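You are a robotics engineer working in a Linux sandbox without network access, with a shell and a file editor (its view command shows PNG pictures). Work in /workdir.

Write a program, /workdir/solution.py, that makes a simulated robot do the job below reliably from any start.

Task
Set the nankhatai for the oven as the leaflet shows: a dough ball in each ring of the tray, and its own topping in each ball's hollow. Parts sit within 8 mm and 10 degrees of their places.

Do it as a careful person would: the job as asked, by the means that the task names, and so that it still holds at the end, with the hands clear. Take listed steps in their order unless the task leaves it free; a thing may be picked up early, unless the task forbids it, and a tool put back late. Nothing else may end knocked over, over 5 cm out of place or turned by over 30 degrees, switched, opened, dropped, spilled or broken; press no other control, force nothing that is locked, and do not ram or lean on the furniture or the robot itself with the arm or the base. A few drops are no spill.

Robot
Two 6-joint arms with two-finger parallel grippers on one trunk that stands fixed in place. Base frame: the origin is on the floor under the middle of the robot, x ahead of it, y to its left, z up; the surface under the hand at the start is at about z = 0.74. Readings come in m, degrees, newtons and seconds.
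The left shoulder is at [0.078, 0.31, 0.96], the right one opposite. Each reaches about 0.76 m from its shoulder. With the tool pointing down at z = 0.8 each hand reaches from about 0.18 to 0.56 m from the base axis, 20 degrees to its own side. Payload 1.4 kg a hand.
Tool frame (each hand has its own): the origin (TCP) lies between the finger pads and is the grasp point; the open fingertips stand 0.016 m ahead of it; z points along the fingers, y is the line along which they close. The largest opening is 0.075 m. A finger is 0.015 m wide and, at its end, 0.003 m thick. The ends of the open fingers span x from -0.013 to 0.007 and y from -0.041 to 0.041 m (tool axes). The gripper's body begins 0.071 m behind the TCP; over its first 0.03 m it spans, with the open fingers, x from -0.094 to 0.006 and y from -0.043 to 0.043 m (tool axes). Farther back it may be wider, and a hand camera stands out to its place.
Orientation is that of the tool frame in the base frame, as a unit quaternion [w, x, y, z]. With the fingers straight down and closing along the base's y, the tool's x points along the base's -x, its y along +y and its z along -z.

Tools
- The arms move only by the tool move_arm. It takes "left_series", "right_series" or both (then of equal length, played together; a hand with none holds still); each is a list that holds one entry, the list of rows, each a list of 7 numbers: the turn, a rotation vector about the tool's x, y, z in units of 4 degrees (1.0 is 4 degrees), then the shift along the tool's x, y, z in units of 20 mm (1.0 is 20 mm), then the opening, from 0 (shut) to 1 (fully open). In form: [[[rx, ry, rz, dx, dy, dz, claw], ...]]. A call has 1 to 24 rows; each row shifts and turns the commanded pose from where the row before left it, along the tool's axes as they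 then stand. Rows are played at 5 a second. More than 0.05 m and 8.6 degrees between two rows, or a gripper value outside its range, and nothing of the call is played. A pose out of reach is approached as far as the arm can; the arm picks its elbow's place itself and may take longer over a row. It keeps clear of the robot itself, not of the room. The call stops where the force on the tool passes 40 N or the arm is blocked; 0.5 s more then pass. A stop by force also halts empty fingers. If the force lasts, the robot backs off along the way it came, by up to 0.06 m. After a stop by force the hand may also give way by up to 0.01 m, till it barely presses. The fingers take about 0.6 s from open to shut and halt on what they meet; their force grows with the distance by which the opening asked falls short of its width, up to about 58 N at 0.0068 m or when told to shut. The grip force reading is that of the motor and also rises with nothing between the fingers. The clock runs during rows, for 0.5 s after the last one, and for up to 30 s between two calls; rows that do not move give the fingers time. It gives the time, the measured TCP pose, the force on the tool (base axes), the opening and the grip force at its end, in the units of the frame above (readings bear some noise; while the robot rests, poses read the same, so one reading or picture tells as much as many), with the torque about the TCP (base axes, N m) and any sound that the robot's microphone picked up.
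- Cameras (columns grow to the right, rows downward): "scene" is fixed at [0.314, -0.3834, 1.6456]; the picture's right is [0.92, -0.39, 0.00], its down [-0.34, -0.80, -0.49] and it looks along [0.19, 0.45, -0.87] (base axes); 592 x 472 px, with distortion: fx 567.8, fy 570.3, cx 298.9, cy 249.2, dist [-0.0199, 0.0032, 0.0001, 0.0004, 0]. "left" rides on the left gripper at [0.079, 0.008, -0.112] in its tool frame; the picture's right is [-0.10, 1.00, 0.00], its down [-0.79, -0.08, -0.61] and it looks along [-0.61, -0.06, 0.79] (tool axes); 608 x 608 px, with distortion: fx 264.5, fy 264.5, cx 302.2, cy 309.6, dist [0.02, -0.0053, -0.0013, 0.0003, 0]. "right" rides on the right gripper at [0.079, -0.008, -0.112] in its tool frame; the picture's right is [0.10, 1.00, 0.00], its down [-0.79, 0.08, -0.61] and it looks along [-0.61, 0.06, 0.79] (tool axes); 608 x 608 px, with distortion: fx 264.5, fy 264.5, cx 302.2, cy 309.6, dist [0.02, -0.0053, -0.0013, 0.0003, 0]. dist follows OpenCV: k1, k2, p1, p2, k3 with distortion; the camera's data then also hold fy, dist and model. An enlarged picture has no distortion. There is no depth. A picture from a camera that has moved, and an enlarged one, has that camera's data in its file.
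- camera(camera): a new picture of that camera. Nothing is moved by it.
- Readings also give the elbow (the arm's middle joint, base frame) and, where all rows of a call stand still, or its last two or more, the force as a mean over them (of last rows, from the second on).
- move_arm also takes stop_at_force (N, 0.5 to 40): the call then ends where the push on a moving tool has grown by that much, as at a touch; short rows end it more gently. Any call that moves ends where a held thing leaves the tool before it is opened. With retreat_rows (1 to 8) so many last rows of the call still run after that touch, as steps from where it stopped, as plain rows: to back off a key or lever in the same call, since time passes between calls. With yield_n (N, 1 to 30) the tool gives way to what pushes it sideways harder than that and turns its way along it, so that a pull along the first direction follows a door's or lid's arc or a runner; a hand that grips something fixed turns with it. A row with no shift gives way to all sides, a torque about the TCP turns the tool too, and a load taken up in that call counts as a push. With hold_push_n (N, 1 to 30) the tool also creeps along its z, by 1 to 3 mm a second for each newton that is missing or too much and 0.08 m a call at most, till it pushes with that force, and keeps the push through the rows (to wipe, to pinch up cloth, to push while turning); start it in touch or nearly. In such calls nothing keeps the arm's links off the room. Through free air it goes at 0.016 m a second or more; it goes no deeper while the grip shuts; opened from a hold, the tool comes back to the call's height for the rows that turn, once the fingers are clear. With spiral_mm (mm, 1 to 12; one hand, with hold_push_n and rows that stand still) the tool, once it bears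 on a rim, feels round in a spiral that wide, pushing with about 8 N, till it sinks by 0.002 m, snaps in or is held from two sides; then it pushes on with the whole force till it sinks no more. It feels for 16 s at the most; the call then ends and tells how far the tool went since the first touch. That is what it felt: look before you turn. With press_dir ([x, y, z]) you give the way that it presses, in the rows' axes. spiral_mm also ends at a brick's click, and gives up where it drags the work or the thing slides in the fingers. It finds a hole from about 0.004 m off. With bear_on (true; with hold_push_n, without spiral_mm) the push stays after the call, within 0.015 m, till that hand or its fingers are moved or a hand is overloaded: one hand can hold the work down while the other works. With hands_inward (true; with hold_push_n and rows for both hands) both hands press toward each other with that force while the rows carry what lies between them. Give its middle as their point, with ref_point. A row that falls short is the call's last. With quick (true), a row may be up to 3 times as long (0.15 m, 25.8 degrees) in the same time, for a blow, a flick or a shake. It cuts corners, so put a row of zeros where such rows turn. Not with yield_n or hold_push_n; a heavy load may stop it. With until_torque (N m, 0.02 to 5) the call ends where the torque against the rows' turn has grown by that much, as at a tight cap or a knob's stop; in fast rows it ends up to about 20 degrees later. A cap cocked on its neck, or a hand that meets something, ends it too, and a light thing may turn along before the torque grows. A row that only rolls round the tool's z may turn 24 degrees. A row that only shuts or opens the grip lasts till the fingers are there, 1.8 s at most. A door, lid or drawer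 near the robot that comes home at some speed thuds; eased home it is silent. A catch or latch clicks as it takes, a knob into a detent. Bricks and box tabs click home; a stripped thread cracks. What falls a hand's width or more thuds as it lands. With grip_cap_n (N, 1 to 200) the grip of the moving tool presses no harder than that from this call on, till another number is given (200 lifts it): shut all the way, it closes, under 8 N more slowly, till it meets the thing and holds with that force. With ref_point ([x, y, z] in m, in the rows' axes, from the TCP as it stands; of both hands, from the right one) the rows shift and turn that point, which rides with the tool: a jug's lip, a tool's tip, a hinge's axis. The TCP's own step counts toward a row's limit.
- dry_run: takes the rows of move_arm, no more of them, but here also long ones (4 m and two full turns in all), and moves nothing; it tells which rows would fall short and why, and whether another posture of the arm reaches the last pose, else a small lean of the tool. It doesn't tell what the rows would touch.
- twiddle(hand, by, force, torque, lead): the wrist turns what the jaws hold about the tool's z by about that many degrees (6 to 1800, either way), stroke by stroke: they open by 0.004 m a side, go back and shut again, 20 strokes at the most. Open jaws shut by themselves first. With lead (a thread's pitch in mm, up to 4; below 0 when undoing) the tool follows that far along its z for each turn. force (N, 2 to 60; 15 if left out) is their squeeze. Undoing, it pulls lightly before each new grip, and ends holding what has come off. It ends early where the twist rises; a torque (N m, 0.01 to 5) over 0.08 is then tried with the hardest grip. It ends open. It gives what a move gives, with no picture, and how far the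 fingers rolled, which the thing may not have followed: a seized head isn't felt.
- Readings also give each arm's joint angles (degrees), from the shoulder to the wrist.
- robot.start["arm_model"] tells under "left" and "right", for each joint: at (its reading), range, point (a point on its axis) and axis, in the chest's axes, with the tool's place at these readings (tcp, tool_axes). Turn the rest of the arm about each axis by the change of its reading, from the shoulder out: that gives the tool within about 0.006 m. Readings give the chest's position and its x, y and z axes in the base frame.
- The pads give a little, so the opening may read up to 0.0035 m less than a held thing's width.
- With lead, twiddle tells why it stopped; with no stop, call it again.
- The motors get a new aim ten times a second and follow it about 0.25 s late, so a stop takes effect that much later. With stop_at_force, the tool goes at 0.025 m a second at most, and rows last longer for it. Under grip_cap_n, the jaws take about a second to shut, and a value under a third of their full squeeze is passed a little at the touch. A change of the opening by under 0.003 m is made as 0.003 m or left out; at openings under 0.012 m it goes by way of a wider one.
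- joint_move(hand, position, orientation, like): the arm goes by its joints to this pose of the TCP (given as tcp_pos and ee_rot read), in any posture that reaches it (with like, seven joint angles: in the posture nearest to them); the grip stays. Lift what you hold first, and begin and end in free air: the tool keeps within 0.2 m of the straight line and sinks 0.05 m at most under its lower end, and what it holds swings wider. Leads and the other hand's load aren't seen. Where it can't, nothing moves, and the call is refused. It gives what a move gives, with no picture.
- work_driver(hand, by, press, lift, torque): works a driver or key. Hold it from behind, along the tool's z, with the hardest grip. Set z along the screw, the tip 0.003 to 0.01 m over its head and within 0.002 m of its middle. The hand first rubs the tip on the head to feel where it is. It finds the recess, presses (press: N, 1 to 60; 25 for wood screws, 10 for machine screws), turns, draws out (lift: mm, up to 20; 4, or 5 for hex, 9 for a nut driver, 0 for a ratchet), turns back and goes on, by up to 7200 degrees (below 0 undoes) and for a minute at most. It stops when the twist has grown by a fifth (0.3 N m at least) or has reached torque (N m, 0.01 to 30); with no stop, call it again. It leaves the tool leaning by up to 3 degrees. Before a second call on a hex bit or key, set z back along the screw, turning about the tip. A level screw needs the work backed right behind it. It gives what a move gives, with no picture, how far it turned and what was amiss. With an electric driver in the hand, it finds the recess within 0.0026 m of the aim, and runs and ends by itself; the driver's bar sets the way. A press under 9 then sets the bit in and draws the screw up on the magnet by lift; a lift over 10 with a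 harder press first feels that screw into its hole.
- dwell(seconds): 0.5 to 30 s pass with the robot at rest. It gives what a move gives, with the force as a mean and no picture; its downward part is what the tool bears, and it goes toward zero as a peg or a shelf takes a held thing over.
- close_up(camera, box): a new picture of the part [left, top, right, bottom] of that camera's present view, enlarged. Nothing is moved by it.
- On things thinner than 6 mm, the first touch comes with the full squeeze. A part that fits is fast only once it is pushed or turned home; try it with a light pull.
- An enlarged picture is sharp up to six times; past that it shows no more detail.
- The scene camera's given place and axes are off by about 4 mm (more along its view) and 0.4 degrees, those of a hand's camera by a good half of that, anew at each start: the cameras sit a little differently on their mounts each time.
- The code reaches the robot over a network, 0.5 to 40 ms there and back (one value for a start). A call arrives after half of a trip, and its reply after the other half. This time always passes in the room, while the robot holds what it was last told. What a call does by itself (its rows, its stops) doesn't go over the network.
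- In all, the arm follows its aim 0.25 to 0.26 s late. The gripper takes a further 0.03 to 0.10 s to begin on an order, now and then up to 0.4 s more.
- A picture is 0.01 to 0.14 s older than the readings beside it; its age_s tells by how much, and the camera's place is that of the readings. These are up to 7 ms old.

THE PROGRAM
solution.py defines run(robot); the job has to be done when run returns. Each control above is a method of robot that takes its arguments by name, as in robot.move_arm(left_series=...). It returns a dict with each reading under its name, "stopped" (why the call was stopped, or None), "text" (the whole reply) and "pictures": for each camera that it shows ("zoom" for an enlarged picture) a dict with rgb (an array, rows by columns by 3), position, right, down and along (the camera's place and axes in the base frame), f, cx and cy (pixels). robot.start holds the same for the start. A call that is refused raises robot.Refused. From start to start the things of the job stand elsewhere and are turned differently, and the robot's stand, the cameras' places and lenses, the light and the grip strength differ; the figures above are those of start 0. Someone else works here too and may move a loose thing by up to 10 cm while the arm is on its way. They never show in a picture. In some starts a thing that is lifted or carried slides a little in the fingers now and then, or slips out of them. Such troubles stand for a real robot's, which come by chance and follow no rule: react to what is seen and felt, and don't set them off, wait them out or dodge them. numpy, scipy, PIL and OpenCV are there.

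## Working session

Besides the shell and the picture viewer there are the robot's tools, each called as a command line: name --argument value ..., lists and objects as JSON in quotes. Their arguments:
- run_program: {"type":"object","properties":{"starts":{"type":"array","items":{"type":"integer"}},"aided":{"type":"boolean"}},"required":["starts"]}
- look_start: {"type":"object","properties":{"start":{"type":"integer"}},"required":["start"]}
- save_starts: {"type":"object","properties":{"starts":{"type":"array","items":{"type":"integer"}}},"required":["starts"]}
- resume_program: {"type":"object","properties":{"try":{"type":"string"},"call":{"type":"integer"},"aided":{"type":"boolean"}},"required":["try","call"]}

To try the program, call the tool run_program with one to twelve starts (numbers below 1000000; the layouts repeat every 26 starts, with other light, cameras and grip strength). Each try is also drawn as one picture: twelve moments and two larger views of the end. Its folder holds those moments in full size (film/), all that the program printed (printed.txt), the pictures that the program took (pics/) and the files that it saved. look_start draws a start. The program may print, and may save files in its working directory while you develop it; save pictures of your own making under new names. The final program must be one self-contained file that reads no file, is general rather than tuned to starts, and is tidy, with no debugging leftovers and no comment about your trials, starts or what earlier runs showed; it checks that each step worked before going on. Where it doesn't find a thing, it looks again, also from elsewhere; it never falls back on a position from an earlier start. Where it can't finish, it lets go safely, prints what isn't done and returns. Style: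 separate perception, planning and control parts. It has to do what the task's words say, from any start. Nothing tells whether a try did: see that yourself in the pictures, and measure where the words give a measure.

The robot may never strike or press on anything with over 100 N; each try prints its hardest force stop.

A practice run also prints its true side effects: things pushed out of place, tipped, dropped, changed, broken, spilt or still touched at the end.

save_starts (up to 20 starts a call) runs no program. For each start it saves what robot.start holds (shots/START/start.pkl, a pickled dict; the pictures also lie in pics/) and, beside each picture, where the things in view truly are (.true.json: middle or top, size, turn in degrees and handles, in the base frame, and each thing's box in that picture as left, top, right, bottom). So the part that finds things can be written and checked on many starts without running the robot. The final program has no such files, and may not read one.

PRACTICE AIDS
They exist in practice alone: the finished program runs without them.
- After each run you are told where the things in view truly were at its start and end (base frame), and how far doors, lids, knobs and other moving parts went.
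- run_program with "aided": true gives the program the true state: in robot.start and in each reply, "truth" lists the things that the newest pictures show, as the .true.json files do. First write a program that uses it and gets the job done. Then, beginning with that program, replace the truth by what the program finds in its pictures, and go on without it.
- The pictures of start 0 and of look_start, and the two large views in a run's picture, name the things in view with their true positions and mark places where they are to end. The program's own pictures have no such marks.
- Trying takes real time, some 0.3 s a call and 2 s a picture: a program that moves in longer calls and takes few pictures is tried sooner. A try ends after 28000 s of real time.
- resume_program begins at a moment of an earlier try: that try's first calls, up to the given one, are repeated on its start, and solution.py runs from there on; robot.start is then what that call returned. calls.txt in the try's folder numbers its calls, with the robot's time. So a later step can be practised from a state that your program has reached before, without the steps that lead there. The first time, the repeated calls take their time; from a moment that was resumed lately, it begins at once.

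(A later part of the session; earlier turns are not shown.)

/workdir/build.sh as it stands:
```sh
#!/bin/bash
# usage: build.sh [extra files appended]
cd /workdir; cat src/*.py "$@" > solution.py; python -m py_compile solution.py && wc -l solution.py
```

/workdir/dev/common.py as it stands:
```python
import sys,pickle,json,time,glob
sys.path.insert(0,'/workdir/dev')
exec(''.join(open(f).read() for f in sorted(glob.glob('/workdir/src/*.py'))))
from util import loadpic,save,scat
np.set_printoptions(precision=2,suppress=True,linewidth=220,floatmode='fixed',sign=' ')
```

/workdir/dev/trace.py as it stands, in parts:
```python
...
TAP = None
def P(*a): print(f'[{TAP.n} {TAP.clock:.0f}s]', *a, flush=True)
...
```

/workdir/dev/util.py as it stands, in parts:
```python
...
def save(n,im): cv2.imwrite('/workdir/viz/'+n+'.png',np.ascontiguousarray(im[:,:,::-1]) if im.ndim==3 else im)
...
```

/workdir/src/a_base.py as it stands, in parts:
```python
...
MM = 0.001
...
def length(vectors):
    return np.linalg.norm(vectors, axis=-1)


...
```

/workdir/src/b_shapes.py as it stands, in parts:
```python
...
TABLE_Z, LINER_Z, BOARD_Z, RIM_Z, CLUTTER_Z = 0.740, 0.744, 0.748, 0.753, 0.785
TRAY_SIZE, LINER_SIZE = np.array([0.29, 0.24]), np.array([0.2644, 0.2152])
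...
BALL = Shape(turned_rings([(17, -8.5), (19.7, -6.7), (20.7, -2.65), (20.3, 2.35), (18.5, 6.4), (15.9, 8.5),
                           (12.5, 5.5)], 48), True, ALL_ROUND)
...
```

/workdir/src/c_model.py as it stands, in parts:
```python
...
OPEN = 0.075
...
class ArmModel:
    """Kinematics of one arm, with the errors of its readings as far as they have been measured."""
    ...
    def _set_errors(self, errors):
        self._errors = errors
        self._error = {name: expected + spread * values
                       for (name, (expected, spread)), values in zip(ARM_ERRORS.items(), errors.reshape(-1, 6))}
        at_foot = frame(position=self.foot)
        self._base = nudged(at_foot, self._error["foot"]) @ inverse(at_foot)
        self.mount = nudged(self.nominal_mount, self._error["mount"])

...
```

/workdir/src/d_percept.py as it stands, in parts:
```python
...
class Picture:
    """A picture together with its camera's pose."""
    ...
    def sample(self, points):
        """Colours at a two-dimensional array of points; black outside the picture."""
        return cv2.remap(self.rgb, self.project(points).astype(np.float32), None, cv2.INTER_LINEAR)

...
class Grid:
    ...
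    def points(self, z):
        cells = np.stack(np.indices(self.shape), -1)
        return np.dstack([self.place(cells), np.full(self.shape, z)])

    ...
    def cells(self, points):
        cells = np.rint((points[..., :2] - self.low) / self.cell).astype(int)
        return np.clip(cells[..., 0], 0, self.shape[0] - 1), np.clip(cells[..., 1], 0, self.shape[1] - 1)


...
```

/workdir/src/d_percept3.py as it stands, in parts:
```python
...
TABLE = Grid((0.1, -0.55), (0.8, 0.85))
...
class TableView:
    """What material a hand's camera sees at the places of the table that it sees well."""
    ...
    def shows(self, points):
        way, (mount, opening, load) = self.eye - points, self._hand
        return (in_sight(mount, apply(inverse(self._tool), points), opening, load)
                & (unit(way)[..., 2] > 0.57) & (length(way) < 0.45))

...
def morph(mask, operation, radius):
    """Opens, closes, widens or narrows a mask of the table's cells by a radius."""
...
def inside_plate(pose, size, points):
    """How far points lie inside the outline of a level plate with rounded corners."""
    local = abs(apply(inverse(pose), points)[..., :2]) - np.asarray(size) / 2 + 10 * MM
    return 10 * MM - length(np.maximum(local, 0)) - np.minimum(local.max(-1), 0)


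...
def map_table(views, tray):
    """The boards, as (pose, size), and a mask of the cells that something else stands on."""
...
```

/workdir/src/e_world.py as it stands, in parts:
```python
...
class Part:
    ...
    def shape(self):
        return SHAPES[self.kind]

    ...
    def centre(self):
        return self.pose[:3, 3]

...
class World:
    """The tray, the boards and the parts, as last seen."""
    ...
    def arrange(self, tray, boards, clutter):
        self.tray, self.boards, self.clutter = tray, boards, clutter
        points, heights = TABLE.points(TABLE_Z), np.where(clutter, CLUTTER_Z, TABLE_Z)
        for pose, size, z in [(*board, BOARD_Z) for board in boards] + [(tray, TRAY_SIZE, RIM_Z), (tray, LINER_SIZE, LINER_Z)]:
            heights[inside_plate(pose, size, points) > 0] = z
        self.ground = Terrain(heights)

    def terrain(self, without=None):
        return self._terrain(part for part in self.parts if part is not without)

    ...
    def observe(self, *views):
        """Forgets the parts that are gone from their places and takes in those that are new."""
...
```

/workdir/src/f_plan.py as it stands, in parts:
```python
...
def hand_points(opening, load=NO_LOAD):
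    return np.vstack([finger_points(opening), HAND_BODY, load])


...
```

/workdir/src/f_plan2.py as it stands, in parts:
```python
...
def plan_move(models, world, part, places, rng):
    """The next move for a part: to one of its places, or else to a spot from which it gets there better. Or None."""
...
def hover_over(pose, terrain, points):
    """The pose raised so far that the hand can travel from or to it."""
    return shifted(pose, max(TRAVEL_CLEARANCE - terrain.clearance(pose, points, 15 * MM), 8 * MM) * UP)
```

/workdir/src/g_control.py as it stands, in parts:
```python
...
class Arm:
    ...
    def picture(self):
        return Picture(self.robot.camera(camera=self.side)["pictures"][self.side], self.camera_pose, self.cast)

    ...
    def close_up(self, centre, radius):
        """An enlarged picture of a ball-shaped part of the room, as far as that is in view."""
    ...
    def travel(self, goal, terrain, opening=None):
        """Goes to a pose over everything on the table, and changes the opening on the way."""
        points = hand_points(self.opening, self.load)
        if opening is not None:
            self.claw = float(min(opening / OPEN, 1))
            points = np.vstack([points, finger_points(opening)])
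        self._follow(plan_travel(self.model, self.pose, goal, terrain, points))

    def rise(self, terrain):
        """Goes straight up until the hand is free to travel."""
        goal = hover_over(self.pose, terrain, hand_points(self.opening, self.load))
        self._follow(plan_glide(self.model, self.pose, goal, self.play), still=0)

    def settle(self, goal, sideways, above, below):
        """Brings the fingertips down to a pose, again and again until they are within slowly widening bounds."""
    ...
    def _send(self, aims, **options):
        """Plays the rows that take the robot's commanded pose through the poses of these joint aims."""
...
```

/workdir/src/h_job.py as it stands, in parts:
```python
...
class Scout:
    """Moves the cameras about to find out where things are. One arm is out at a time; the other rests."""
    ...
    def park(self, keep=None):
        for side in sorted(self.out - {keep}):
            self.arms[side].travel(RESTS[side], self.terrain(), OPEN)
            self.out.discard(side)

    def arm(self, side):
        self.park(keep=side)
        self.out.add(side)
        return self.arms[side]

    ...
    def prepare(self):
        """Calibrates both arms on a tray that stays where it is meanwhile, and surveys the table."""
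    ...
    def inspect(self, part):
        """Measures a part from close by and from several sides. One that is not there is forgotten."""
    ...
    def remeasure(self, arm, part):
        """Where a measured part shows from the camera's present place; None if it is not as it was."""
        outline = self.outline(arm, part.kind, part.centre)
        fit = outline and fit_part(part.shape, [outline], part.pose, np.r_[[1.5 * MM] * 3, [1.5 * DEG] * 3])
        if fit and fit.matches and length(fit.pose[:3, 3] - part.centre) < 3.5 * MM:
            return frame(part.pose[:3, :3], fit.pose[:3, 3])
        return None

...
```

```bash
cd /workdir; cut -c1-260 runs/014_start6/printed.txt | head -70
```

```text
[3 5s] tray [ 540.5  127.8  744.0] t0 yaw-90
[24 48s] calibrated left [ 11.9   5.1   3.7   0.9   3.2   0.6   1.3   0.9   0.1   0.7] cast [ 14.4  27.3]
[49 105s] calibrated right [ 9.1  2.6  1.1  0.8  0.1  1.2  0.2  0.7  0.9  0.8] cast [ 14.0  25.1]
[51 109s] tray [ 540.5  127.8  744.0] t0 yaw-90
[72 147s] survey False [[192.0, 193.0], [193.0, 230.0]] rose(534,459)0.93 rose(608,423)0.93 rose(520,528)0.92 card(461,497)0.92 coco(430,338)0.91 coco(627,484)0.91 card(540,387)0.91 card(608,349)0.90 coco(547,314)0.89 almo(519,-47)0.99 almo(577,-98)0.98 almo(5
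[78 173s] inspect cardamom [ 460.7  497.8  756.5] t0 yaw2 79 | err [-0.4  1.1  0.5] true t0 dyaw 0 
[78 173s] PLAN cardamom left w41.4 gap9.0 y-66 p27 r-0 r0.10 -> ring 0 [ 608.5  212.9  752.5] t0 yaw60 y-7 p27 r-0 drop 0.8 risk 0.18 1.8s
[80 178s]   remeasure cardamom [ 0.8 -0.7 -0.3] 99 | err [ 0.4  0.5  0.2] true t0 dyaw 0
[81 180s]   settle True calls 1 miss [ 0.1 -0.1 -0.0] rot [-0.4 -0.4 -0.0] elbow 74 F [-3.2, -1.8, 0.5]
[83 184s]   opening 0.0 -> 33.9 calls 2 3.3s grip 3.7
[84 185s]   opening 48.4 -> 48.0 calls 1 1.3s grip 0.1
[85 187s] TRANSFER FAILED
[90 195s] inspect cardamom [ 462.2  497.8  756.5] t0 yaw2 80 | err [ 0.1  1.1  0.5] true t0 dyaw 0 
[90 195s] PLAN cardamom left w41.4 gap9.0 y92 p26 r0 r0.09 -> ring 0 [ 608.5  212.9  752.5] t0 yaw-105 y-15 p26 r0 drop 0.8 risk 0.17 1.5s
[93 204s]   remeasure cardamom [-0.4  0.3 -0.2] 99 | err [-0.4  1.4  0.3] true t0 dyaw 0
[94 206s]   settle True calls 1 miss [-0.9 -0.6 -0.3] rot [-0.0  0.1 -0.1] elbow 86 F [-2.9, -0.4, 0.4]
[97 210s]   opening 0.0 -> 32.8 calls 3 4.1s grip 6.2
[98 212s]   opening 48.4 -> 48.8 calls 1 1.5s grip 0.1
[99 214s] TRANSFER FAILED
[104 222s] inspect cardamom [ 460.6  497.9  756.5] t0 yaw-4 79 | err [-0.5  1.2  0.5] true t0 dyaw 0 
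[109 231s] inspect cardamom [ 540.3  387.7  756.5] t0 yaw-0 89 | err [ 0.0  0.9  0.5] true t0 dyaw 0 
[109 231s] PLAN cardamom left w41.4 gap9.0 y-98 p-25 r0 r0.07 -> ring 0 [ 608.5  212.9  752.5] t0 yaw-30 y-127 p-25 r0 drop 0.8 risk 0.17 1.6s
[112 239s]    no outline cardamom [ 540.3  387.7  756.5]
[112 239s]   remeasure cardamom CHANGED  | err [64.0 -0.1  0.5] true t0 dyaw 0
[113 240s] TRANSFER FAILED
[115 242s]    no outline cardamom [ 540.3  387.7  756.5]
[116 242s]   observe: gone ['card(540,388,757)0.91'] new ['card(477,389,757)0.91']
[116 242s] inspect cardamom [ 540.3  387.7  756.5] GONE  | err [64.0 -0.1  0.5] true t0 dyaw 0
[121 251s] inspect cardamom [ 476.7  388.8  756.5] t0 yaw-0 79 | err [ 0.5  1.1  0.5] true t0 dyaw 0 
[121 251s] PLAN cardamom left w41.4 gap9.0 y82 p27 r-0 r0.10 -> ring 0 [ 608.5  212.9  752.5] t0 yaw-90 y-7 p27 r-0 drop 0.8 risk 0.17 1.6s
[124 259s]   remeasure cardamom [-0.5  0.3 -0.4] 99 | err [-0.1  1.4  0.1] true t0 dyaw 0
[126 263s]   settle True calls 2 miss [ 0.0  0.0 -0.1] rot [ 0.2  0.2 -0.1] elbow 93 F [-3.1, 0.2, 0.5]
[128 267s]   opening 0.0 -> 34.7 calls 2 3.3s grip 3.5
[129 268s]   opening 48.4 -> 48.8 calls 1 1.3s grip 0.0
[130 270s] TRANSFER FAILED
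[135 278s] inspect cardamom [ 477.1  389.4  756.5] t0 yaw-2 86 | err [ 0.8  0.7  0.5] true t0 dyaw 0 
[135 278s] PLAN cardamom left w41.4 gap9.0 y110 p-27 r-0 r0.07 -> ring 0 [ 608.5  212.9  752.5] t0 yaw120 y-127 p-27 r-0 drop 0.8 risk 0.17 1.4s
[137 284s]   remeasure cardamom [-0.6 -0.2 -0.6] 99 | err [ 0.2  0.5 -0.1] true t0 dyaw 0
[138 287s]   settle True calls 1 miss [-0.6  0.5 -0.3] rot [ 0.4  0.3 -0.1] elbow 85 F [-2.4, -2.2, 1.0]
[141 291s]   opening 0.0 -> 34.3 calls 3 4.0s grip 3.9
[142 292s]   opening 48.4 -> 48.4 calls 1 1.3s grip 0.1
[143 294s] TRANSFER FAILED
[148 301s] inspect cardamom [ 477.3  389.0  756.5] t0 yaw0 83 | err [ 0.1  0.2  0.5] true t0 dyaw 0 
[153 310s] inspect cardamom [ 609.5  349.3  756.5] t0 yaw3 82 | err [ 0.2  0.4  0.5] true t0 dyaw 0 
[153 310s] PLAN cardamom left w41.4 gap9.0 y-20 p28 r-0 r0.12 -> ring 0 [ 608.5  212.9  752.5] t0 yaw15 y-7 p28 r-0 drop 0.8 risk 0.20 2.0s
[155 318s]   remeasure cardamom [-0.0 -0.1 -0.3] 99 | err [ 0.2  0.3  0.2] true t0 dyaw 0
[156 321s]   settle True calls 1 miss [ 0.6  0.5  1.3] rot [ 0.3  0.0 -0.0] elbow 61 F [-4.0, 0.6, 0.9]
[158 324s]   opening 0.0 -> 34.7 calls 2 3.3s grip 3.4
[159 325s]   opening 48.4 -> 48.8 calls 1 1.1s grip 0.1
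[160 327s] TRANSFER FAILED
[165 336s] inspect cardamom [ 610.0  350.0  756.5] t0 yaw4 65 | err [ 0.7  1.2  0.5] true t0 dyaw 0 
[165 336s] PLAN cardamom left w41.4 gap9.0 y11 p31 r-0 r0.12 -> ring 0 [ 608.5  212.9  752.5] t0 yaw-15 y-7 p31 r-0 drop 0.8 risk 0.20 2.1s
[167 343s]   remeasure cardamom [-0.5  0.3 -0.8] 99 | err [ 0.2  1.4 -0.3] true t0 dyaw 0
[168 345s]   settle True calls 1 miss [-0.6  0.3  1.2] rot [-0.0 -0.1 -0.0] elbow 71 F [-4.9, -0.7, 0.2]
[170 348s]   opening 0.0 -> 33.9 calls 2 3.3s grip 4.0
[171 350s]   opening 48.4 -> 48.0 calls 1 1.3s grip 0.0
[172 352s] TRANSFER FAILED
[177 363s] inspect cardamom [ 608.2  349.5  756.5] t0 yaw3 73 | err [-0.1  0.6  0.5] true t0 dyaw 0 
[177 363s] PLAN cardamom left w41.4 gap9.0 y26 p28 r0 r0.10 -> ring 0 [ 608.5  212.9  752.5] t0 yaw-45 y-15 p28 r0 drop 0.8 risk 0.17 1.6s
[179 367s]   remeasure cardamom [ 0.4 -0.6 -0.1] 99 | err [-0.1  0.6  0.4] true t0 dyaw 0
[180 370s]   settle True calls 1 miss [-0.1  0.1  1.1] rot [ 0.2 -0.1 -0.1] elbow 105 F [-3.4, -1.3, 0.8]
[182 373s]   opening 0.0 -> 34.3 calls 2 3.2s grip 3.7
[183 374s]   opening 48.4 -> 48.4 calls 1 1.3s grip 0.0
[184 376s] TRANSFER FAILED
[189 384s] inspect cardamom [ 461.1  497.7  756.5] t0 yaw-2 69 | err [-0.0  1.0  0.5] true t0 dyaw 0 
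[189 384s] PLAN cardamom left w41.4 gap9.0 y-84 p-24 r0 r0.07 -> ring 0 [ 608.5  212.9  752.5] t0 yaw-45 y-128 p-24 r0 drop 0.8 risk 0.17 1.5s
[192 394s]   remeasure cardamom [-0.1 -0.3 -0.7] 99 | err [-0.1  0.7 -0.2] true t0 dyaw 0
[193 396s]   settle True calls 1 miss [-0.1 -0.4  0.2] rot [-0.7  0.0 -0.0] elbow 89 F [-3.1, -0.8, 0.5]
[195 400s]   opening 0.0 -> 34.7 calls 2 3.5s grip 3.0
[196 401s]   opening 48.4 -> 48.8 calls 1 1.3s grip 0.0
```

```bash
cd /workdir; for s in 6 19; do grep -E "PLAN|opening 0.0" runs/014_start$s/printed.txt | cut -c1-75 | paste - - | awk '{$1=$1};1' | cut -c1-170 | head -60; done | awk '{print $4,$6,$8,$9,$(NF-5),$(NF-2),$NF}' | paste - - - | head -50; grep -E "inspect (rose|cocoa)" runs/014_start6/printed.txt | cut -c1-150 | head -30
```

```text
cardamom w41.4 y-66 p27 33.9 3.3s 3.7	cardamom w41.4 y92 p26 32.8 4.1s 6.2	cardamom w41.4 y-98 p-25 r0.10 0 60
0.0 34.7 2 3.3s r-0 ring [	0.0 34.3 3 4.0s r0.12 0 6	0.0 34.7 2 3.3s r0.12 0 60
0.0 33.9 2 3.3s r0.10 0 608	0.0 34.3 2 3.2s r0.07 0 6	0.0 34.7 2 3.5s r0.06 0 6
0.0 34.3 2 3.3s r0.07 0 6	0.0 27.7 4 6.2s r0.13 0 60	0.0 33.9 2 3.3s r0.12 0 608
0.0 34.3 3 4.2s r-0 ring [	0.0 34.7 2 3.3s r0.08 0 6	0.0 34.3 2 3.3s r0 ring [
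0.0 33.5 2 3.5s r0.12 0 608.	0.0 34.3 3 4.0s r0.12 0 608	0.0 33.9 2 3.3s r0.09 3 540.
0.0 34.7 2 3.1s r0.09 3 540.4	0.0 34.7 2 3.3s r0.07 3 540.	0.0 34.3 4 5.0s r0.07 3 540.
0.0 34.7 3 4.8s r0.13 3 540.4	0.0 33.5 2 3.3s r0.13 3 540.4	0.0 34.3 3 4.0s r0.08 3 540
0.0 34.7 2 3.3s r0.09 3 540	0.0 34.3 2 3.3s r0.08 3 540.	0.0 28.5 4 6.2s r0.12 3 540.4
0.0 33.9 3 4.0s r0.14 3 540.4	0.0 34.7 2 3.4s r0.09 3 540	0.0 34.3 2 3.3s r0.09 3 540.
0.0 33.5 3 4.1s r0.15 3 540.4	0.0 33.9 3 4.0s r0.15 3 540.4	0.0 35.5 2 3.1s r0.04 6 472.4
0.0 33.1 3 4.8s r0.04 6 472.4	0.0 33.5 3 4.1s r0.06 6 4	0.0 34.7 2 3.3s r0.07 6 472.
0.0 33.9 2 3.3s r0.15 6 472.4	0.0 34.7 2 3.3s r0.15 6 472.4	0.0 34.3 3 4.2s r0.04 6 472.
0.0 34.7 2 3.3s r0.04 6 472.4	0.0 33.9 2 3.3s r0.07 6 472.	0.0 33.5 3 4.2s r0.07 6 472.
0.0 33.1 3 4.0s r0.14 6 472.4	0.0 34.7 2 3.2s r0.16 6 472.	0.0 33.9 2 3.3s r0.04 6 472.4
0.0 34.3 2 3.3s r0.04 6 472.	0.0 33.5 3 4.2s r0.07 6 4	0.0 33.5 3 4.1s r0.07 6 472
0.0 33.9 2 3.2s r0.19 6 472.4	0.0 33.5 2 3.5s r0.18 6 472.4	0.0 33.5 3 4.2s r0.08 3 540
cardamom w41.4 y-67 p27 35.0 3.3s 3.5	cardamom w41.4 y-43 p29 34.9 3.3s 3.8	cardamom w41.4 y-25 p31 34.7 3.4s 4.1
cardamom w41.4 y72 p30 32.5 4.3s 6.7	cardamom w41.4 y-0 p31 34.3 3.0s 2.8	cardamom w41.4 y19 p27 33.5 3.9s 4.7
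cardamom w41.4 y-25 p29 34.6 3.0s 3.7	cardamom w41.4 y-56 p29 33.6 3.9s 4.7	cardamom w41.4 y-41 p31 34.6 3.3s 3.7
cardamom w41.4 y39 p31 34.6 3.0s 2.6	cardamom w41.4 y-5 p27 34.6 3.3s 3.9	cardamom w41.4 y-15 p34 34.8 3.2s 3.5
cardamom w41.4 y64 p29 34.6 3.2s 3.4	cardamom w41.4 y31 p27 34.0 4.1s 3.9	cardamom w41.4 y39 p29 32.6 4.2s 5.8
cardamom w41.4 y72 p28 34.0 4.0s 4.8	cardamom w41.4 y-29 p36 34.9 3.0s 2.8	cardamom w41.4 y-6 p31 34.7 3.1s 3.5
rose w41.4 y-99 p-6 34.0 3.3s 4.1	rose w41.4 y-98 p-3 34.4 3.2s 3.9	rose w41.4 y-100 p-24 34.9 3.2s 2.9
rose w41.4 y-99 p-5 34.7 3.0s 3.5	rose w41.4 y-110 p-16 34.0 3.3s 4.5	rose w41.4 y-113 p-22 34.9 3.2s 3.6
rose w41.4 y82 p-11 34.8 3.3s 3.4	rose w41.4 y91 p-6 34.7 3.2s 3.2	rose w41.4 y-93 p-8 r0.09 3 543
0.0 34.1 3 4.2s r0.10 3 543	0.0 34.9 2 3.4s r0.09 3 543	0.0 34.2 3 3.9s r0.10 3 543
0.0 35.0 2 3.2s r0.10 3 543	0.0 34.2 2 3.3s r0.09 3 543.	0.0 33.7 2 3.5s r0.04 3 543.
0.0 34.7 2 3.2s r0.04 3 543.6	0.0 34.0 3 3.9s r0.11 3 54	0.0 34.9 2 3.2s r0.10 3 54
0.0 34.7 2 3.0s r0.09 3 54	0.0 34.1 3 3.9s r0.10 3 543.	0.0 34.9 2 3.2s r0.05 6 475.
0.0 34.2 3 3.9s r0.05 6 475.6	0.0 23.8 4 6.5s r0.04 6 475.	0.0 34.0 3 4.0s r0.04 6 47
0.0 34.8 2 3.3s r0.16 6 475.6	0.0 34.0 2 3.2s r0.17 6 475.6	cocoa w41.4 y-105 p3 34.9 3.2s 3.2
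cocoa w41.4 y-97 p-3 34.0 3.2s 4.3	cocoa w41.4 y-1 p38 33.8 3.2s 3.6	cocoa w41.4 y12 p36 34.8 3.2s 3.7
cocoa w41.4 y-114 p-6 34.8 3.0s 3.7	cocoa w41.4 y-92 p-2 34.8 3.0s 3.5	cocoa w41.4 y19 p34 34.2 3.3s 3.9
cocoa w41.4 y12 p37 34.9 3.2s 3.3		
[434 904s] inspect rose [ 519.1  528.9  756.5] t0 yaw2 66 | err [-0.9  1.1  0.5] true t0 dyaw 0 
[447 931s] inspect rose [ 521.1  527.6  756.5] t0 yaw0 77 | err [-1.0 -0.1  0.5] true t0 dyaw 0 
[460 958s] inspect rose [ 522.4  528.1  756.5] t0 yaw1 72 | err [ 0.3  1.3  0.5] true t0 dyaw 0 
[465 968s] inspect rose [ 534.1  458.7  756.5] t0 yaw-1 94 | err [-0.0  0.9  0.5] true t0 dyaw 0 
[479 995s] inspect rose [ 534.2  458.2  756.5] t0 yaw-3 76 | err [ 0.1  0.5  0.5] true t0 dyaw 0 
[494 1024s] inspect rose [ 536.4  459.6  756.5] t0 yaw0 92 | err [-0.7  1.8  0.5] true t0 dyaw 0 
[499 1034s] inspect rose [ 609.4  423.9  756.5] t0 yaw-2 77 | err [ 0.2  1.0  0.5] true t0 dyaw 0 
[515 1064s] inspect rose [ 609.2  422.1  756.5] t0 yaw-2 94 | err [ 0.0  0.3  0.5] true t0 dyaw 0 
[528 1086s] inspect rose [ 610.2  422.5  756.5] t0 yaw-2 98 | err [ 1.0  0.6  0.5] true t0 dyaw 0 
[541 1112s] inspect rose [ 523.6  528.5  756.5] t0 yaw4 71 | err [ 0.6  0.7  0.5] true t0 dyaw 0 
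[554 1139s] inspect rose [ 524.2  529.4  756.5] t0 yaw5 85 | err [-0.9  0.6  0.5] true t0 dyaw 0 
[576 1186s] inspect rose [ 536.4  459.6  756.5] MIRAGE BAD36,BAD51,BAD15,BAD4 | err [-0.7  1.8  0.5] true t0 dyaw 0
[589 1212s] inspect rose [ 611.1  421.4  756.5] t0 yaw-6 85 | err [ 0.9  1.5  0.5] true t0 dyaw 0 
[604 1240s] inspect rose [ 611.3  421.1  756.5] t0 yaw-6 99 | err [ 1.1  1.2  0.5] true t0 dyaw 0 
[621 1273s] inspect rose [ 525.7  530.8  756.5] t0 yaw6 78 | err [ 1.6  2.0  0.5] true t0 dyaw 0 
[635 1302s] inspect rose [ 525.4  529.9  756.5] t0 yaw7 74 | err [ 0.3  1.2  0.5] true t0 dyaw 0 
[648 1325s] inspect rose [ 610.4  420.0  756.5] t0 yaw-8 96 | err [-0.8  1.2  0.5] true t0 dyaw 0 
[660 1344s] inspect rose [ 613.1  418.0  756.5] t0 yaw-8 99 | err [ 0.9  1.1  0.5] true t0 dyaw 0 
[694 1419s] inspect rose [ 537.4  458.7  756.5] MIRAGE BAD31,BAD49,BAD47,BAD58 | err [ 0.3  0.9  0.5] true t0 dyaw 0
[761 1563s] inspect rose [ 537.7  459.2  756.5] MIRAGE BAD5,BAD32,BAD40,BAD44 | err [ 0.5  1.4  0.5] true t0 dyaw 0
[766 1571s] inspect cocoa [ 430.4  337.3  756.5] t0 yaw0 72 | err [ 0.1  0.7  0.5] true t0 dyaw 0 
[780 1600s] inspect cocoa [ 430.3  337.5  756.5] t0 yaw3 74 | err [-0.0  0.9  0.5] true t0 dyaw 0 
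[793 1623s] inspect cocoa [ 431.4  336.0  756.5] t0 yaw-4 68 | err [ 0.1  0.3  0.5] true t0 dyaw 0 
[798 1635s] inspect cocoa [ 547.8  314.1  756.5] t0 yaw-50 80 | err [116.5 -21.7   0.5] true t0 dyaw 0 
[812 1664s] inspect cocoa [ 549.0  313.9  756.5] t0 yaw-52 71 | err [117.7 -21.9   0.5] true t0 dyaw 0 
[825 1690s] inspect cocoa [ 551.5  314.6  756.5] t0 yaw-52 68 | err [120.1 -21.3   0.5] true t0 dyaw 0 
[830 1701s] inspect cocoa [ 623.0  485.6  756.5] t0 yaw4 76 | err [ 0.9  0.7  0.5] true t0 dyaw 0 
[845 1732s] inspect cocoa [ 622.6  485.7  756.5] t0 yaw7 81 | err [ 0.5  0.8  0.5] true t0 dyaw 0 
[858 1760s] inspect cocoa [ 622.0  485.7  756.5] t0 yaw6 67 | err [-0.1  0.8  0.5] true t0 dyaw 0 
[871 1784s] inspect cocoa [ 431.7  337.1  756.5] t0 yaw1 84 | err [ 0.4  0.4  0.5] true t0 dyaw 0 
```

```bash
cd /workdir; grep -n -B4 -A6 -E "opening 0.0 -> 2[0-9]" runs/014_start6/printed.txt runs/014_start19/printed.txt | cut -c1-190 | cut -d- -f2- ; ls runs/014_start6/pics | wc -l; du -sh runs/014_start6; df -h /workdir | tail -1
```

```text
79-[215 437s] inspect cardamom [ 477.4  388.9  756.5] t0 yaw3 83 | err [ 0.1  0.2  0.5] true t0 dyaw 0 
80-[215 437s] PLAN cardamom left w41.4 gap9.0 y115 p-23 r0 r0.07 -> ring 0 [ 608.5  212.9  752.5] t0 yaw120 y-127 p-23 r0 drop 0.8 risk 0.17 1.6s
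81-[217 444s]   remeasure cardamom [ 0.2  0.9 -0.4] 99 | err [ 0.4  1.1  0.1] true t0 dyaw 0
82-[218 447s]   settle True calls 1 miss [-0.1  1.3 -0.3] rot [ 0.8  0.1  0.1] elbow 90 F [-1.5, -1.4, 1.2]
> 27.7 calls 4 6.2s grip 7.2
84-[223 454s]   opening 48.4 -> 48.8 calls 1 1.3s grip 0.1
85-[224 456s] TRANSFER FAILED
86-[229 464s] inspect cardamom [ 478.7  390.1  753.5] t132 yaw21 50 | err [-0.6  0.4 -2.5] true t0 dyaw 0 
87-[229 464s] PLAN cardamom left w41.4 gap9.0 y-19 p27 r0 r0.13 -> ring 0 [ 608.5  212.9  752.5] t0 yaw15 y-7 p27 r0 drop 0.8 risk 0.20 2.0s
88-[231 470s]   remeasure cardamom [ 0.4  0.2 -0.3] 99 | err [ 0.3  0.8  0.2] true t0 dyaw 0
89-[232 473s]   settle True calls 1 miss [-0.8 -0.0  1.5] rot [-0.3 -0.0  0.1] elbow 61 F [-3.7, -0.2, 0.9]
-
200-[554 1139s] inspect rose [ 524.2  529.4  756.5] t0 yaw5 85 | err [-0.9  0.6  0.5] true t0 dyaw 0 
201-[554 1139s] PLAN rose left w41.4 gap9.0 y-90 p-17 r0 r0.08 -> ring 3 [ 540.4  212.8  752.5] t0 yaw-30 y-120 p-17 r0 drop 0.8 risk 0.11 1.8s
202-[557 1150s]   remeasure rose [ 0.7 -0.2  0.5] 99 | err [-0.1  1.6  1.0] true t0 dyaw 0
203-[559 1154s]   settle True calls 2 miss [ 1.5 -0.2  1.5] rot [-0.2 -0.3 -0.2] elbow 62 F [-4.4, -0.5, 1.0]
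> 28.5 calls 4 6.2s grip 7.2
205-[564 1162s]   opening 48.4 -> 48.8 calls 1 1.3s grip 0.1
206-[565 1164s] TRANSFER FAILED
207-[576 1186s] inspect rose [ 536.4  459.6  756.5] MIRAGE BAD36,BAD51,BAD15,BAD4 | err [-0.7  1.8  0.5] true t0 dyaw 0
208-[576 1186s] PLAN rose left w41.4 gap9.0 y28 p31 r-0 r0.12 -> ring 3 [ 540.4  212.8  752.5] t0 yaw-45 y-15 p31 r-0 drop 0.8 risk 0.19 1.9s
209-[578 1193s]   remeasure rose [-1.0 -0.3  0.1] 99 | err [ 0.0  0.4  0.6] true t0 dyaw 0
210-[579 1196s]   settle True calls 1 miss [ 0.8 -0.4  0.0] rot [-0.4  0.0 -0.1] elbow 62 F [-5.5, -1.3, 0.3]
-
302-[805 1646s] inspect cocoa [ 413.8  376.2  753.8] t19 yaw-169 34 | err [-0.6  1.4 -0.2] true t19 dyaw 0 
303-[805 1646s] PLAN cocoa left w41.4 gap9.0 y17 p8 r-6 r0.05 -> ring 6 [ 475.6  166.0  752.5] t0 yaw45 y-127 p-10 r0 drop 0.8 risk 0.06 2.3s
304-[807 1652s]   remeasure cocoa [ 0.1 -0.0 -1.4] 99 | err [-0.5  1.3 -1.5] true t19 dyaw 0
305-[808 1654s]   settle True calls 1 miss [-0.2 -0.2  0.2] rot [-0.1 -0.0  0.1] elbow 106 F [-2.1, -0.9, 1.0]
> 23.8 calls 4 6.5s grip 7.1
307-[813 1662s]   opening 48.4 -> 48.7 calls 1 1.3s grip 0.1
308-[814 1664s] TRANSFER FAILED
309-[825 1688s] inspect cocoa [ 413.8  376.2  753.8] MIRAGE BAD13,BAD24,BAD11,BAD10 | err [ 0.4  3.4  0.8] true t19 dyaw 0
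310-[830 1696s] inspect cocoa [ 504.8  270.9  756.5] t0 yaw-2 68 | err [  91.3 -102.0    3.5] true t19 dyaw 0 
311-[830 1696s] PLAN cocoa left w41.4 gap9.0 y-107 p0 r0 r0.04 -> ring 6 [ 475.6  166.0  752.5] t0 yaw-15 y-120 p0 r0 drop 0.8 risk 0.05 2.2s
312-[832 1704s]   remeasure cocoa [ 1.9  0.3 -0.8] 99 | err [  93.2 -101.7    2.7] true t19 dyaw 0
1708
430M	runs/014_start6
/dev/vda        252G  4.1G   78G   5% /
```

View /workdir/runs/014_start6/film.png

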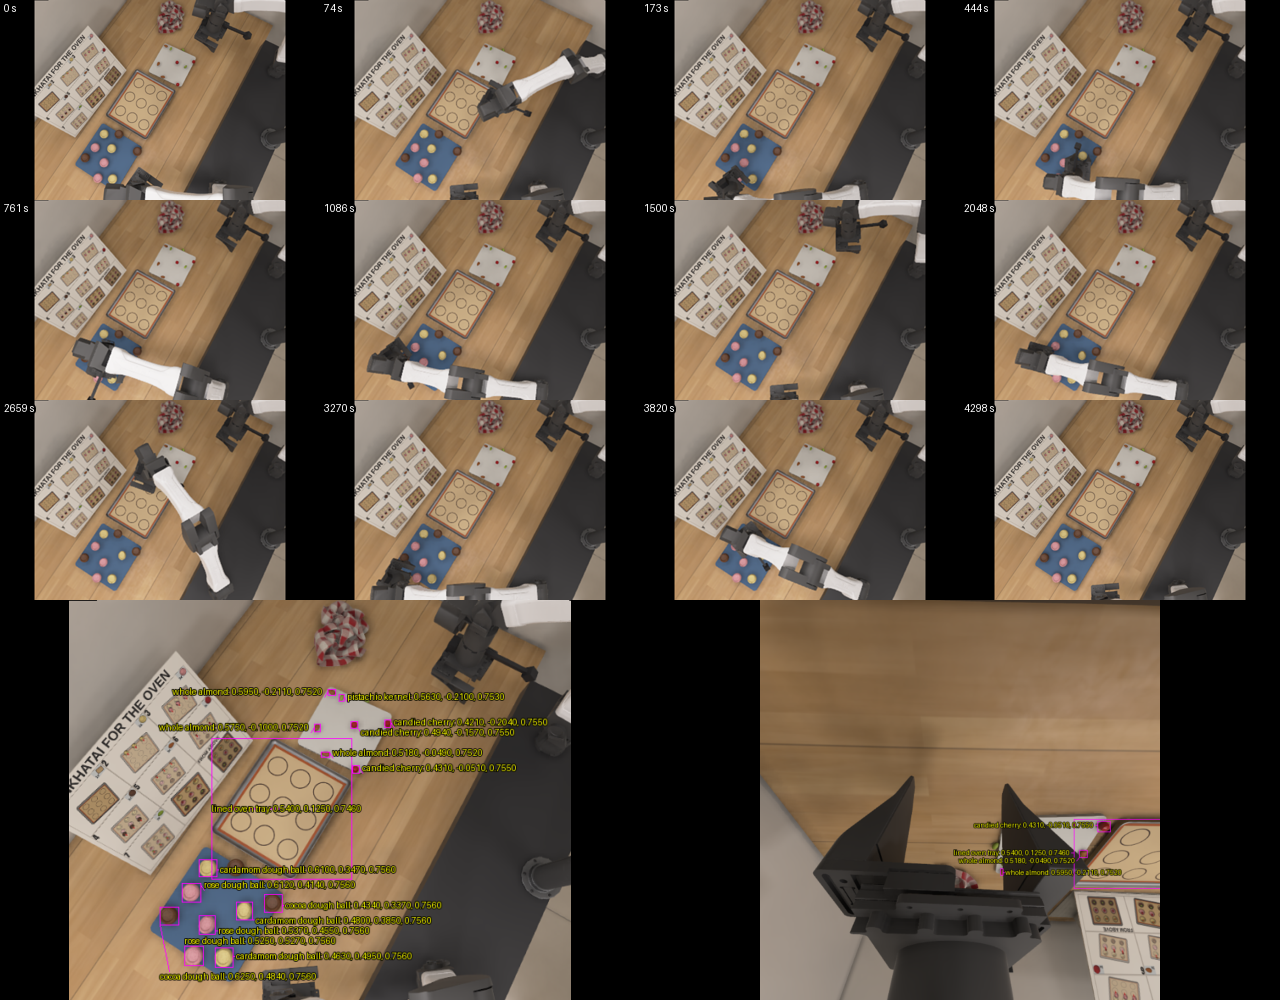

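```bash
cd /workdir; rm -rf runs/014_start19/pics; cat > dev/exp7.py <<'E'
def raw(arm, w, rows=3, **k):
    arm.claw = w / OPEN; c = TAP.clock; arm._send([arm.aim] * rows, **k)
    return '%.1f:%.1f/%.1fN(%.1fs)' % (w * 1000, arm.opening * 1000, TAP.last[arm.side + '_grip_force'], TAP.clock - c)
def _run(robot):
    s = Scout(robot); s.prepare(); w = s.world; models = [a.model for a in s.arms.values()]
    for kind in ('cardamom', 'cocoa', 'cherry', 'almond', 'pistachio'):
        part = min([p for p in w.parts if p.kind == kind and p.score > 0.78 and inside_plate(w.tray, TRAY_SIZE, p.centre) < 0], key=lambda p: p.centre[0])
        s.inspect(part)
        if not part.exact: continue
        mv = plan_move(models, w, part, {}, s.rng); arm = s.arm(mv.side); g = mv.grasp; T = w.terrain()
        arm.travel(hover_over(part.pose @ g.holds, T, hand_points(g.openings)), T, g.openings)
        seen = s.remeasure(arm, part)
        if seen is None: continue
        arm.settle(seen @ g.holds, MM, 0.8 * MM, 1.2 * MM); W = float(g.widths)
        for cap in ((200, 2) if kind == 'cardamom' else (3,)):
            out = []
            for d in ((-1, 1, 2, 3, 4, 5, 6, 7) if part.shape is BALL else (0, 1, 2, 3, 4, 5, 6)):
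                raw(arm, W + 7 * MM, 1, grip_cap_n=cap); out.append(raw(arm, W - d * MM, 1) + ' ' + raw(arm, W - d * MM, 3))
                if d in (1, 5): arm.close_up(part.centre, part.shape.radius + 10 * MM); P('pic', d)
                if TAP.last[arm.side + '_grip_force'] > 5.5: break
            P(kind, 'cap', cap, '\n   '.join([''] + out))
        raw(arm, W + 7 * MM, 1); arm.rise(T)
    s.park()
E
./build.sh dev/trace.py dev/exp7.py
```

```text
2029 solution.py
```

run_program --starts '[6,18]' --aided true

```text
start 6: the program ran to its end; ended at 189 s after 90 calls; force stops 0; side effects: bt round2 is still touched; picture: runs/015_start6/film.png
truly, at the start (base frame, m): lined oven tray middle [0.54, 0.125, 0.746], turned -90.0 degrees; cardamom dough ball middle [0.54, 0.384, 0.756], turned -131.0 degrees; whole almond middle [0.518, -0.049, 0.752], turned 20.0 degrees; cardamom dough ball middle [0.609, 0.346, 0.756], turned -90.0 degrees; whole almond middle [0.575, -0.1, 0.752], turned 93.0 degrees; cardamom dough ball middle [0.461, 0.494, 0.756], turned -90.0 degrees; whole almond middle [0.595, -0.211, 0.752], turned -1.0 degrees; rose dough ball middle [0.52, 0.525, 0.756], turned -7.0 degrees; candied cherry middle [0.431, -0.051, 0.755], turned -140.0 degrees; rose dough ball middle [0.534, 0.455, 0.756], turned -127.0 degrees; candied cherry middle [0.494, -0.157, 0.755], turned 55.0 degrees; rose dough ball middle [0.609, 0.42, 0.756], turned -90.0 degrees; candied cherry middle [0.421, -0.204, 0.755], turned 30.0 degrees; cocoa dough ball middle [0.622, 0.482, 0.756], turned -7.0 degrees; pistachio kernel middle [0.563, -0.21, 0.753], turned -87.0 degrees; cocoa dough ball middle [0.43, 0.334, 0.756], turned -32.0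 degrees
truly, at the end (base frame, m): lined oven tray middle [0.54, 0.125, 0.746], turned -90.0 degrees; cardamom dough ball middle [0.54, 0.384, 0.756], turned -131.0 degrees; whole almond middle [0.518, -0.049, 0.752], turned 20.0 degrees; cardamom dough ball middle [0.609, 0.346, 0.756], turned -90.0 degrees; whole almond middle [0.575, -0.1, 0.752], turned 93.0 degrees; cardamom dough ball middle [0.461, 0.494, 0.756], turned -90.0 degrees; whole almond middle [0.595, -0.211, 0.752], turned -1.0 degrees; rose dough ball middle [0.52, 0.525, 0.756], turned -7.0 degrees; candied cherry middle [0.431, -0.051, 0.755], turned -140.0 degrees; rose dough ball middle [0.534, 0.455, 0.756], turned -127.0 degrees; candied cherry middle [0.494, -0.157, 0.755], turned 55.0 degrees; rose dough ball middle [0.609, 0.42, 0.756], turned -90.0 degrees; candied cherry middle [0.421, -0.204, 0.755], turned 30.0 degrees; cocoa dough ball middle [0.622, 0.482, 0.756], turned -7.0 degrees; pistachio kernel middle [0.563, -0.21, 0.753], turned -87.0 degrees; cocoa dough ball middle [0.43, 0.334, 0.756], turned -32.0 degrees
[3 5s] tray [ 540.5  127.8  744.0] t0 yaw-90
[24 47s] calibrated left [ 11.8   5.3   3.5   1.1   3.4   0.5   1.1   0.7   0.4   0.7] cast [ 14.5  27.3]
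[49 104s] calibrated right [ 9.0  2.7  1.4  0.5  1.1  0.6  0.5  0.9  0.6  0.9] cast [ 14.1  25.0]
[51 108s] tray [ 540.5  127.8  744.0] t0 yaw-90
[72 146s] survey False [[193.0, 193.0], [230.0, 191.0]] rose(533,459)0.93 rose(608,423)0.93 rose(519,528)0.92 coco(626,484)0.92 card(460,497)0.92 coco(429,338)0.91 card(540,387)0.91 card(608,349)0.91 coco(547,314)0.89 almo(520,-46)0.99 almo(578,-99)0.98 almo(596,-208)0.96 pist(506,-239)0.93 pist(563,-207)0.91 pist(445,-155)0.86 cher(496,-155)0.86 cher(433,-48)0.79 cher(421,-201)0.78
[78 172s] inspect cardamom [ 460.9  498.1  756.5] t0 yaw-123 74 | err [-0.3  1.4  0.5] true t0 dyaw 0 
[78 172s] PLAN cardamom left w41.4 gap9.0 y-70 p3 r0 r0.05 -> ring None [ 280.0  390.0  748.5] t0 yaw-120 y-67 p3 r0 drop 0.8 risk 0.31 1.4s
[80 177s]   remeasure cardamom [ 0.4 -0.6 -0.5] 99 | err [ 0.2  0.8  0.0] true t0 dyaw 0
[83 183s]   settle True calls 3 miss [-0.3 -0.1  0.8] rot [-0.3 -0.3  0.2] elbow 78 F [-3.2, -1.8, 1.2]
[90 189s] pic 1
Traceback (most recent call last):
  File "solution.py", line 2004, in run
    try: _run(TAP)
         ~~~~^^^^^
  File "solution.py", line 2026, in _run
    if TAP.last[arm.side + '_grip_force'] > 5.5: break
       ~~~~~~~~^^^^^^^^^^^^^^^^^^^^^^^^^^
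KeyError: 'left_grip_force'
Traceback (most recent call last):
  File "solution.py", line 2004, in run
    try: _run(TAP)
         ~~~~^^^^^
  File "solution.py", line 2026, in _run
    if TAP.last[arm.side + '_grip_force'] > 5.5: break
       ~~~~~~~~^^^^^^^^^^^^^^^^^^^^^^^^^^
KeyError: 'left_grip_force'

[90 189s] real 210s cpu 27s

start 18: the program ran to its end; ended at 196 s after 89 calls; force stops 0; side effects: bt round2 is still touched; picture: runs/015_start18/film.png
truly, at the start (base frame, m): lined oven tray middle [0.548, 0.07, 0.746], turned -87.0 degrees; cardamom dough ball middle [0.55, 0.343, 0.756], turned 74.0 degrees; whole almond middle [0.433, -0.113, 0.752], turned -45.0 degrees; cardamom dough ball middle [0.609, 0.262, 0.756], turned -179.0 degrees; whole almond middle [0.509, -0.275, 0.752], turned -146.0 degrees; cardamom dough ball middle [0.43, 0.473, 0.756], turned 162.0 degrees; whole almond middle [0.543, -0.206, 0.752], turned -159.0 degrees; rose dough ball middle [0.439, 0.298, 0.756], turned 75.0 degrees; candied cherry middle [0.502, -0.186, 0.755], turned -130.0 degrees; rose dough ball middle [0.535, 0.444, 0.756], turned -90.0 degrees; candied cherry middle [0.433, -0.282, 0.755], turned -49.0 degrees; rose dough ball middle [0.609, 0.37, 0.756], turned -90.0 degrees; candied cherry middle [0.57, -0.294, 0.755], turned -4.0 degrees; cocoa dough ball middle [0.647, 0.473, 0.756], turned -150.0 degrees; pistachio kernel middle [0.585, -0.112, 0.753], turned -170.0 degrees; cocoa dough ball middle [0.422, 0.364, 0.756], turned -154.0 degrees
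truly, at the end (base frame, m): lined oven tray middle [0.548, 0.07, 0.746], turned -87.0 degrees; cardamom dough ball middle [0.55, 0.343, 0.756], turned 74.0 degrees; whole almond middle [0.433, -0.113, 0.752], turned -45.0 degrees; cardamom dough ball middle [0.609, 0.262, 0.756], turned -179.0 degrees; whole almond middle [0.509, -0.275, 0.752], turned -146.0 degrees; cardamom dough ball middle [0.43, 0.474, 0.756], turned 162.0 degrees; rose dough ball middle [0.439, 0.298, 0.756], turned 75.0 degrees; rose dough ball middle [0.535, 0.444, 0.756], turned -90.0 degrees; candied cherry middle [0.433, -0.282, 0.755], turned -49.0 degrees; rose dough ball middle [0.609, 0.37, 0.756], turned -90.0 degrees; candied cherry middle [0.57, -0.294, 0.755], turned -4.0 degrees; cocoa dough ball middle [0.647, 0.473, 0.756], turned -150.0 degrees; pistachio kernel middle [0.585, -0.112, 0.753], turned -170.0 degrees; cocoa dough ball middle [0.422, 0.364, 0.756], turned -154.0 degrees; pistachio kernel middle [0.637, -0.18, 0.745], turned -79.0 degrees; cocoa dough ball middle [0.533, 0.26, 0.756], turned 7.0 degrees
[3 5s] tray [ 545.6   78.5  744.0] t0 yaw-87
[25 52s] calibrated left [ 9.0  1.2  1.9  0.6  1.2  0.9  0.3  0.1  0.2  0.5] cast [ 17.2  33.1]
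[49 108s] calibrated right [ 7.5  3.1  5.0  1.2  0.9  0.7  0.4  0.4  0.3  0.7] cast [ 19.8  30.2]
[51 113s] tray [ 545.6   78.5  744.0] t0 yaw-87
[73 154s] survey False [[191.0, 193.0], [229.0, 228.0]] rose(532,452)0.93 rose(606,378)0.93 rose(436,306)0.93 coco(419,372)0.92 coco(643,482)0.92 card(426,481)0.92 card(606,269)0.92 card(547,351)0.92 coco(530,268)0.89 pist(637,-171)0.98 almo(509,-267)0.97 almo(543,-197)0.97 almo(431,-104)0.96 pist(583,-102)0.95 pist(525,-112)0.94 cher(645,-331)0.88 cher(616,-350)0.88 almo(631,228)0.87 cher(569,-286)0.84 cher(432,-273)0.83 cher(501,-178)0.80 almo(664,-319)0.79 almo(607,-365)0.77 almo(630,-338)0.72 almo(654,-41)0.71
[79 183s] inspect cardamom [ 426.7  481.3  756.5] t0 yaw0 78 | err [ 0.7  0.3  0.5] true t0 dyaw 0 
[79 183s] PLAN cardamom left w41.4 gap9.0 y-0 p1 r0 r0.05 -> ring None [ 280.0  390.0  748.5] t0 yaw-60 y-60 p1 r0 drop 0.8 risk 0.30 1.3s
[81 188s]   remeasure cardamom [ 0.3 -0.2  0.3] 99 | err [ 1.0  0.1  0.8] true t0 dyaw 0
[82 190s]   settle True calls 1 miss [-0.9 -0.3  0.5] rot [-0.0  0.1 -0.0] elbow 81 F [-3.6, -1.3, -0.3]
[89 196s] pic 1
Traceback (most recent call last):
  File "solution.py", line 2004, in run
    try: _run(TAP)
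         ~~~~^^^^^
  File "solution.py", line 2026, in _run
    if TAP.last[arm.side + '_grip_force'] > 5.5: break
       ~~~~~~~~^^^^^^^^^^^^^^^^^^^^^^^^^^
KeyError: 'left_grip_force'
Traceback (most recent call last):
  File "solution.py", line 2004, in run
    try: _run(TAP)
         ~~~~^^^^^
  File "solution.py", line 2026, in _run
    if TAP.last[arm.side + '_grip_force'] > 5.5: break
       ~~~~~~~~^^^^^^^^^^^^^^^^^^^^^^^^^^
KeyError: 'left_grip_force'

[89 196s] real 216s cpu 29s
```

```bash
cd /workdir; python - <<'E'
s=open('dev/exp7.py').read()
s=s.replace("""                if d in (1, 5): arm.close_up(part.centre, part.shape.radius + 10 * MM); P('pic', d)
                if TAP.last[arm.side + '_grip_force'] > 5.5: break
""","""                if TAP.last[arm.side + '_grip_force'] > 5.5: break
                if d in (1, 5): arm.close_up(part.centre, part.shape.radius + 10 * MM)
""");open('dev/exp7.py','w').write(s)
E
./build.sh dev/trace.py dev/exp7.py
cat > dev/runlog.py <<'E'
def load_log(run):
    L=pickle.load(open(f'../runs/{run}/log.pkl','rb'));L['run']=run;L['models']={}
    for h,c in L['cal'].items():
        m=ArmModel(h);m._set_errors(c['err']);L['models'][h]=m
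    return L
def log_pic(L,e):
    f=glob.glob(f"../runs/{L['run']}/pics/{e['n']:03d}_*.png")[0];d=dict(e['meta']);d['rgb']=cv2.imread(f)[:,:,::-1].copy()
    return Picture(d,e['pose'],L['cal'][e['side']]['cast'])
def log_view(L,e): return TableView(log_pic(L,e),L['models'][e['side']].mount,e['opening'],e['load'])
def stitched(V,W):
    im=np.zeros(TABLE.shape+(3,),np.float32);w=np.zeros(TABLE.shape)+1e-9
    for v in V:
        P=v.grid.points(BOARD_Z);k=v.shows(P)/length(P-v.eye)**8;im[v.window]+=v.picture.sample(P)*k[...,None];w[v.window]+=k
    im=(im/w[...,None]).astype(np.uint8).copy();P=TABLE.points(TABLE_Z)
    for b in W.boards+[(W.tray,TRAY_SIZE)]: im[abs(inside_plate(*b,P))<0.0006]=(0,255,255)
    im[W.clutter&~morph(W.clutter,'narrow',2*MM)]=(255,0,255)
    for p in W.parts: c=TABLE.cells(p.centre);cv2.circle(im,(int(c[1]),int(c[0])),24 if p.shape is BALL else 13,(255,255,255),1)
    for v in V: c=TABLE.cells(v.eye);cv2.circle(im,(int(c[1]),int(c[0])),5,(0,255,0),-1)
    return im[::-1,::-1]
E
cd dev; cat > t_surv.py <<'E'
exec(open('common.py').read());exec(open('runlog.py').read())
ims=[]
for run in sys.argv[1:]:
    L=load_log(run);V=[log_view(L,e) for e in L['views'][:10]];W=World();tray=L['table'][0];W.arrange(tray,*map_table(V,tray));W.observe(*V)
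    print(run,[np.round(b[1]*1000) for b in W.boards],len(W.parts),[f'{p.kind[:4]}{p.centre[:2]}{p.score:.2f}' for p in W.parts if p.score<0.9 and p.shape is not BALL]);print([v.eye for v in V])
    ims.append(cv2.resize(stitched(V,W),None,fx=0.66,fy=0.66,interpolation=cv2.INTER_AREA))
while len(ims)%2: ims.append(0*ims[0])
save('a',np.vstack([np.hstack(ims[k:k+2]) for k in range(0,len(ims),2)]))
save('b',np.vstack([np.hstack([cv2.resize(v.picture.rgb,(360,360),interpolation=cv2.INTER_AREA) for v in V[k:k+5]]) for k in (0,5)]).astype(np.uint8))
E
export OMP_NUM_THREADS=1 OPENBLAS_NUM_THREADS=1; python t_surv.py 015_start18 015_start6
```

```text
2029 solution.pyTraceback (most recent call last):
  File "/workdir/dev/t_surv.py", line 4, in <module>
    L=load_log(run);V=[log_view(L,e) for e in L['views'][:10]];W=World();tray=L['table'][0];W.arrange(tray,*map_table(V,tray));W.observe(*V)
                       ~~~~~~~~^^^^^
  File "<string>", line 9, in log_view
  File "<string>", line 7, in log_pic
IndexError: list index out of range
```

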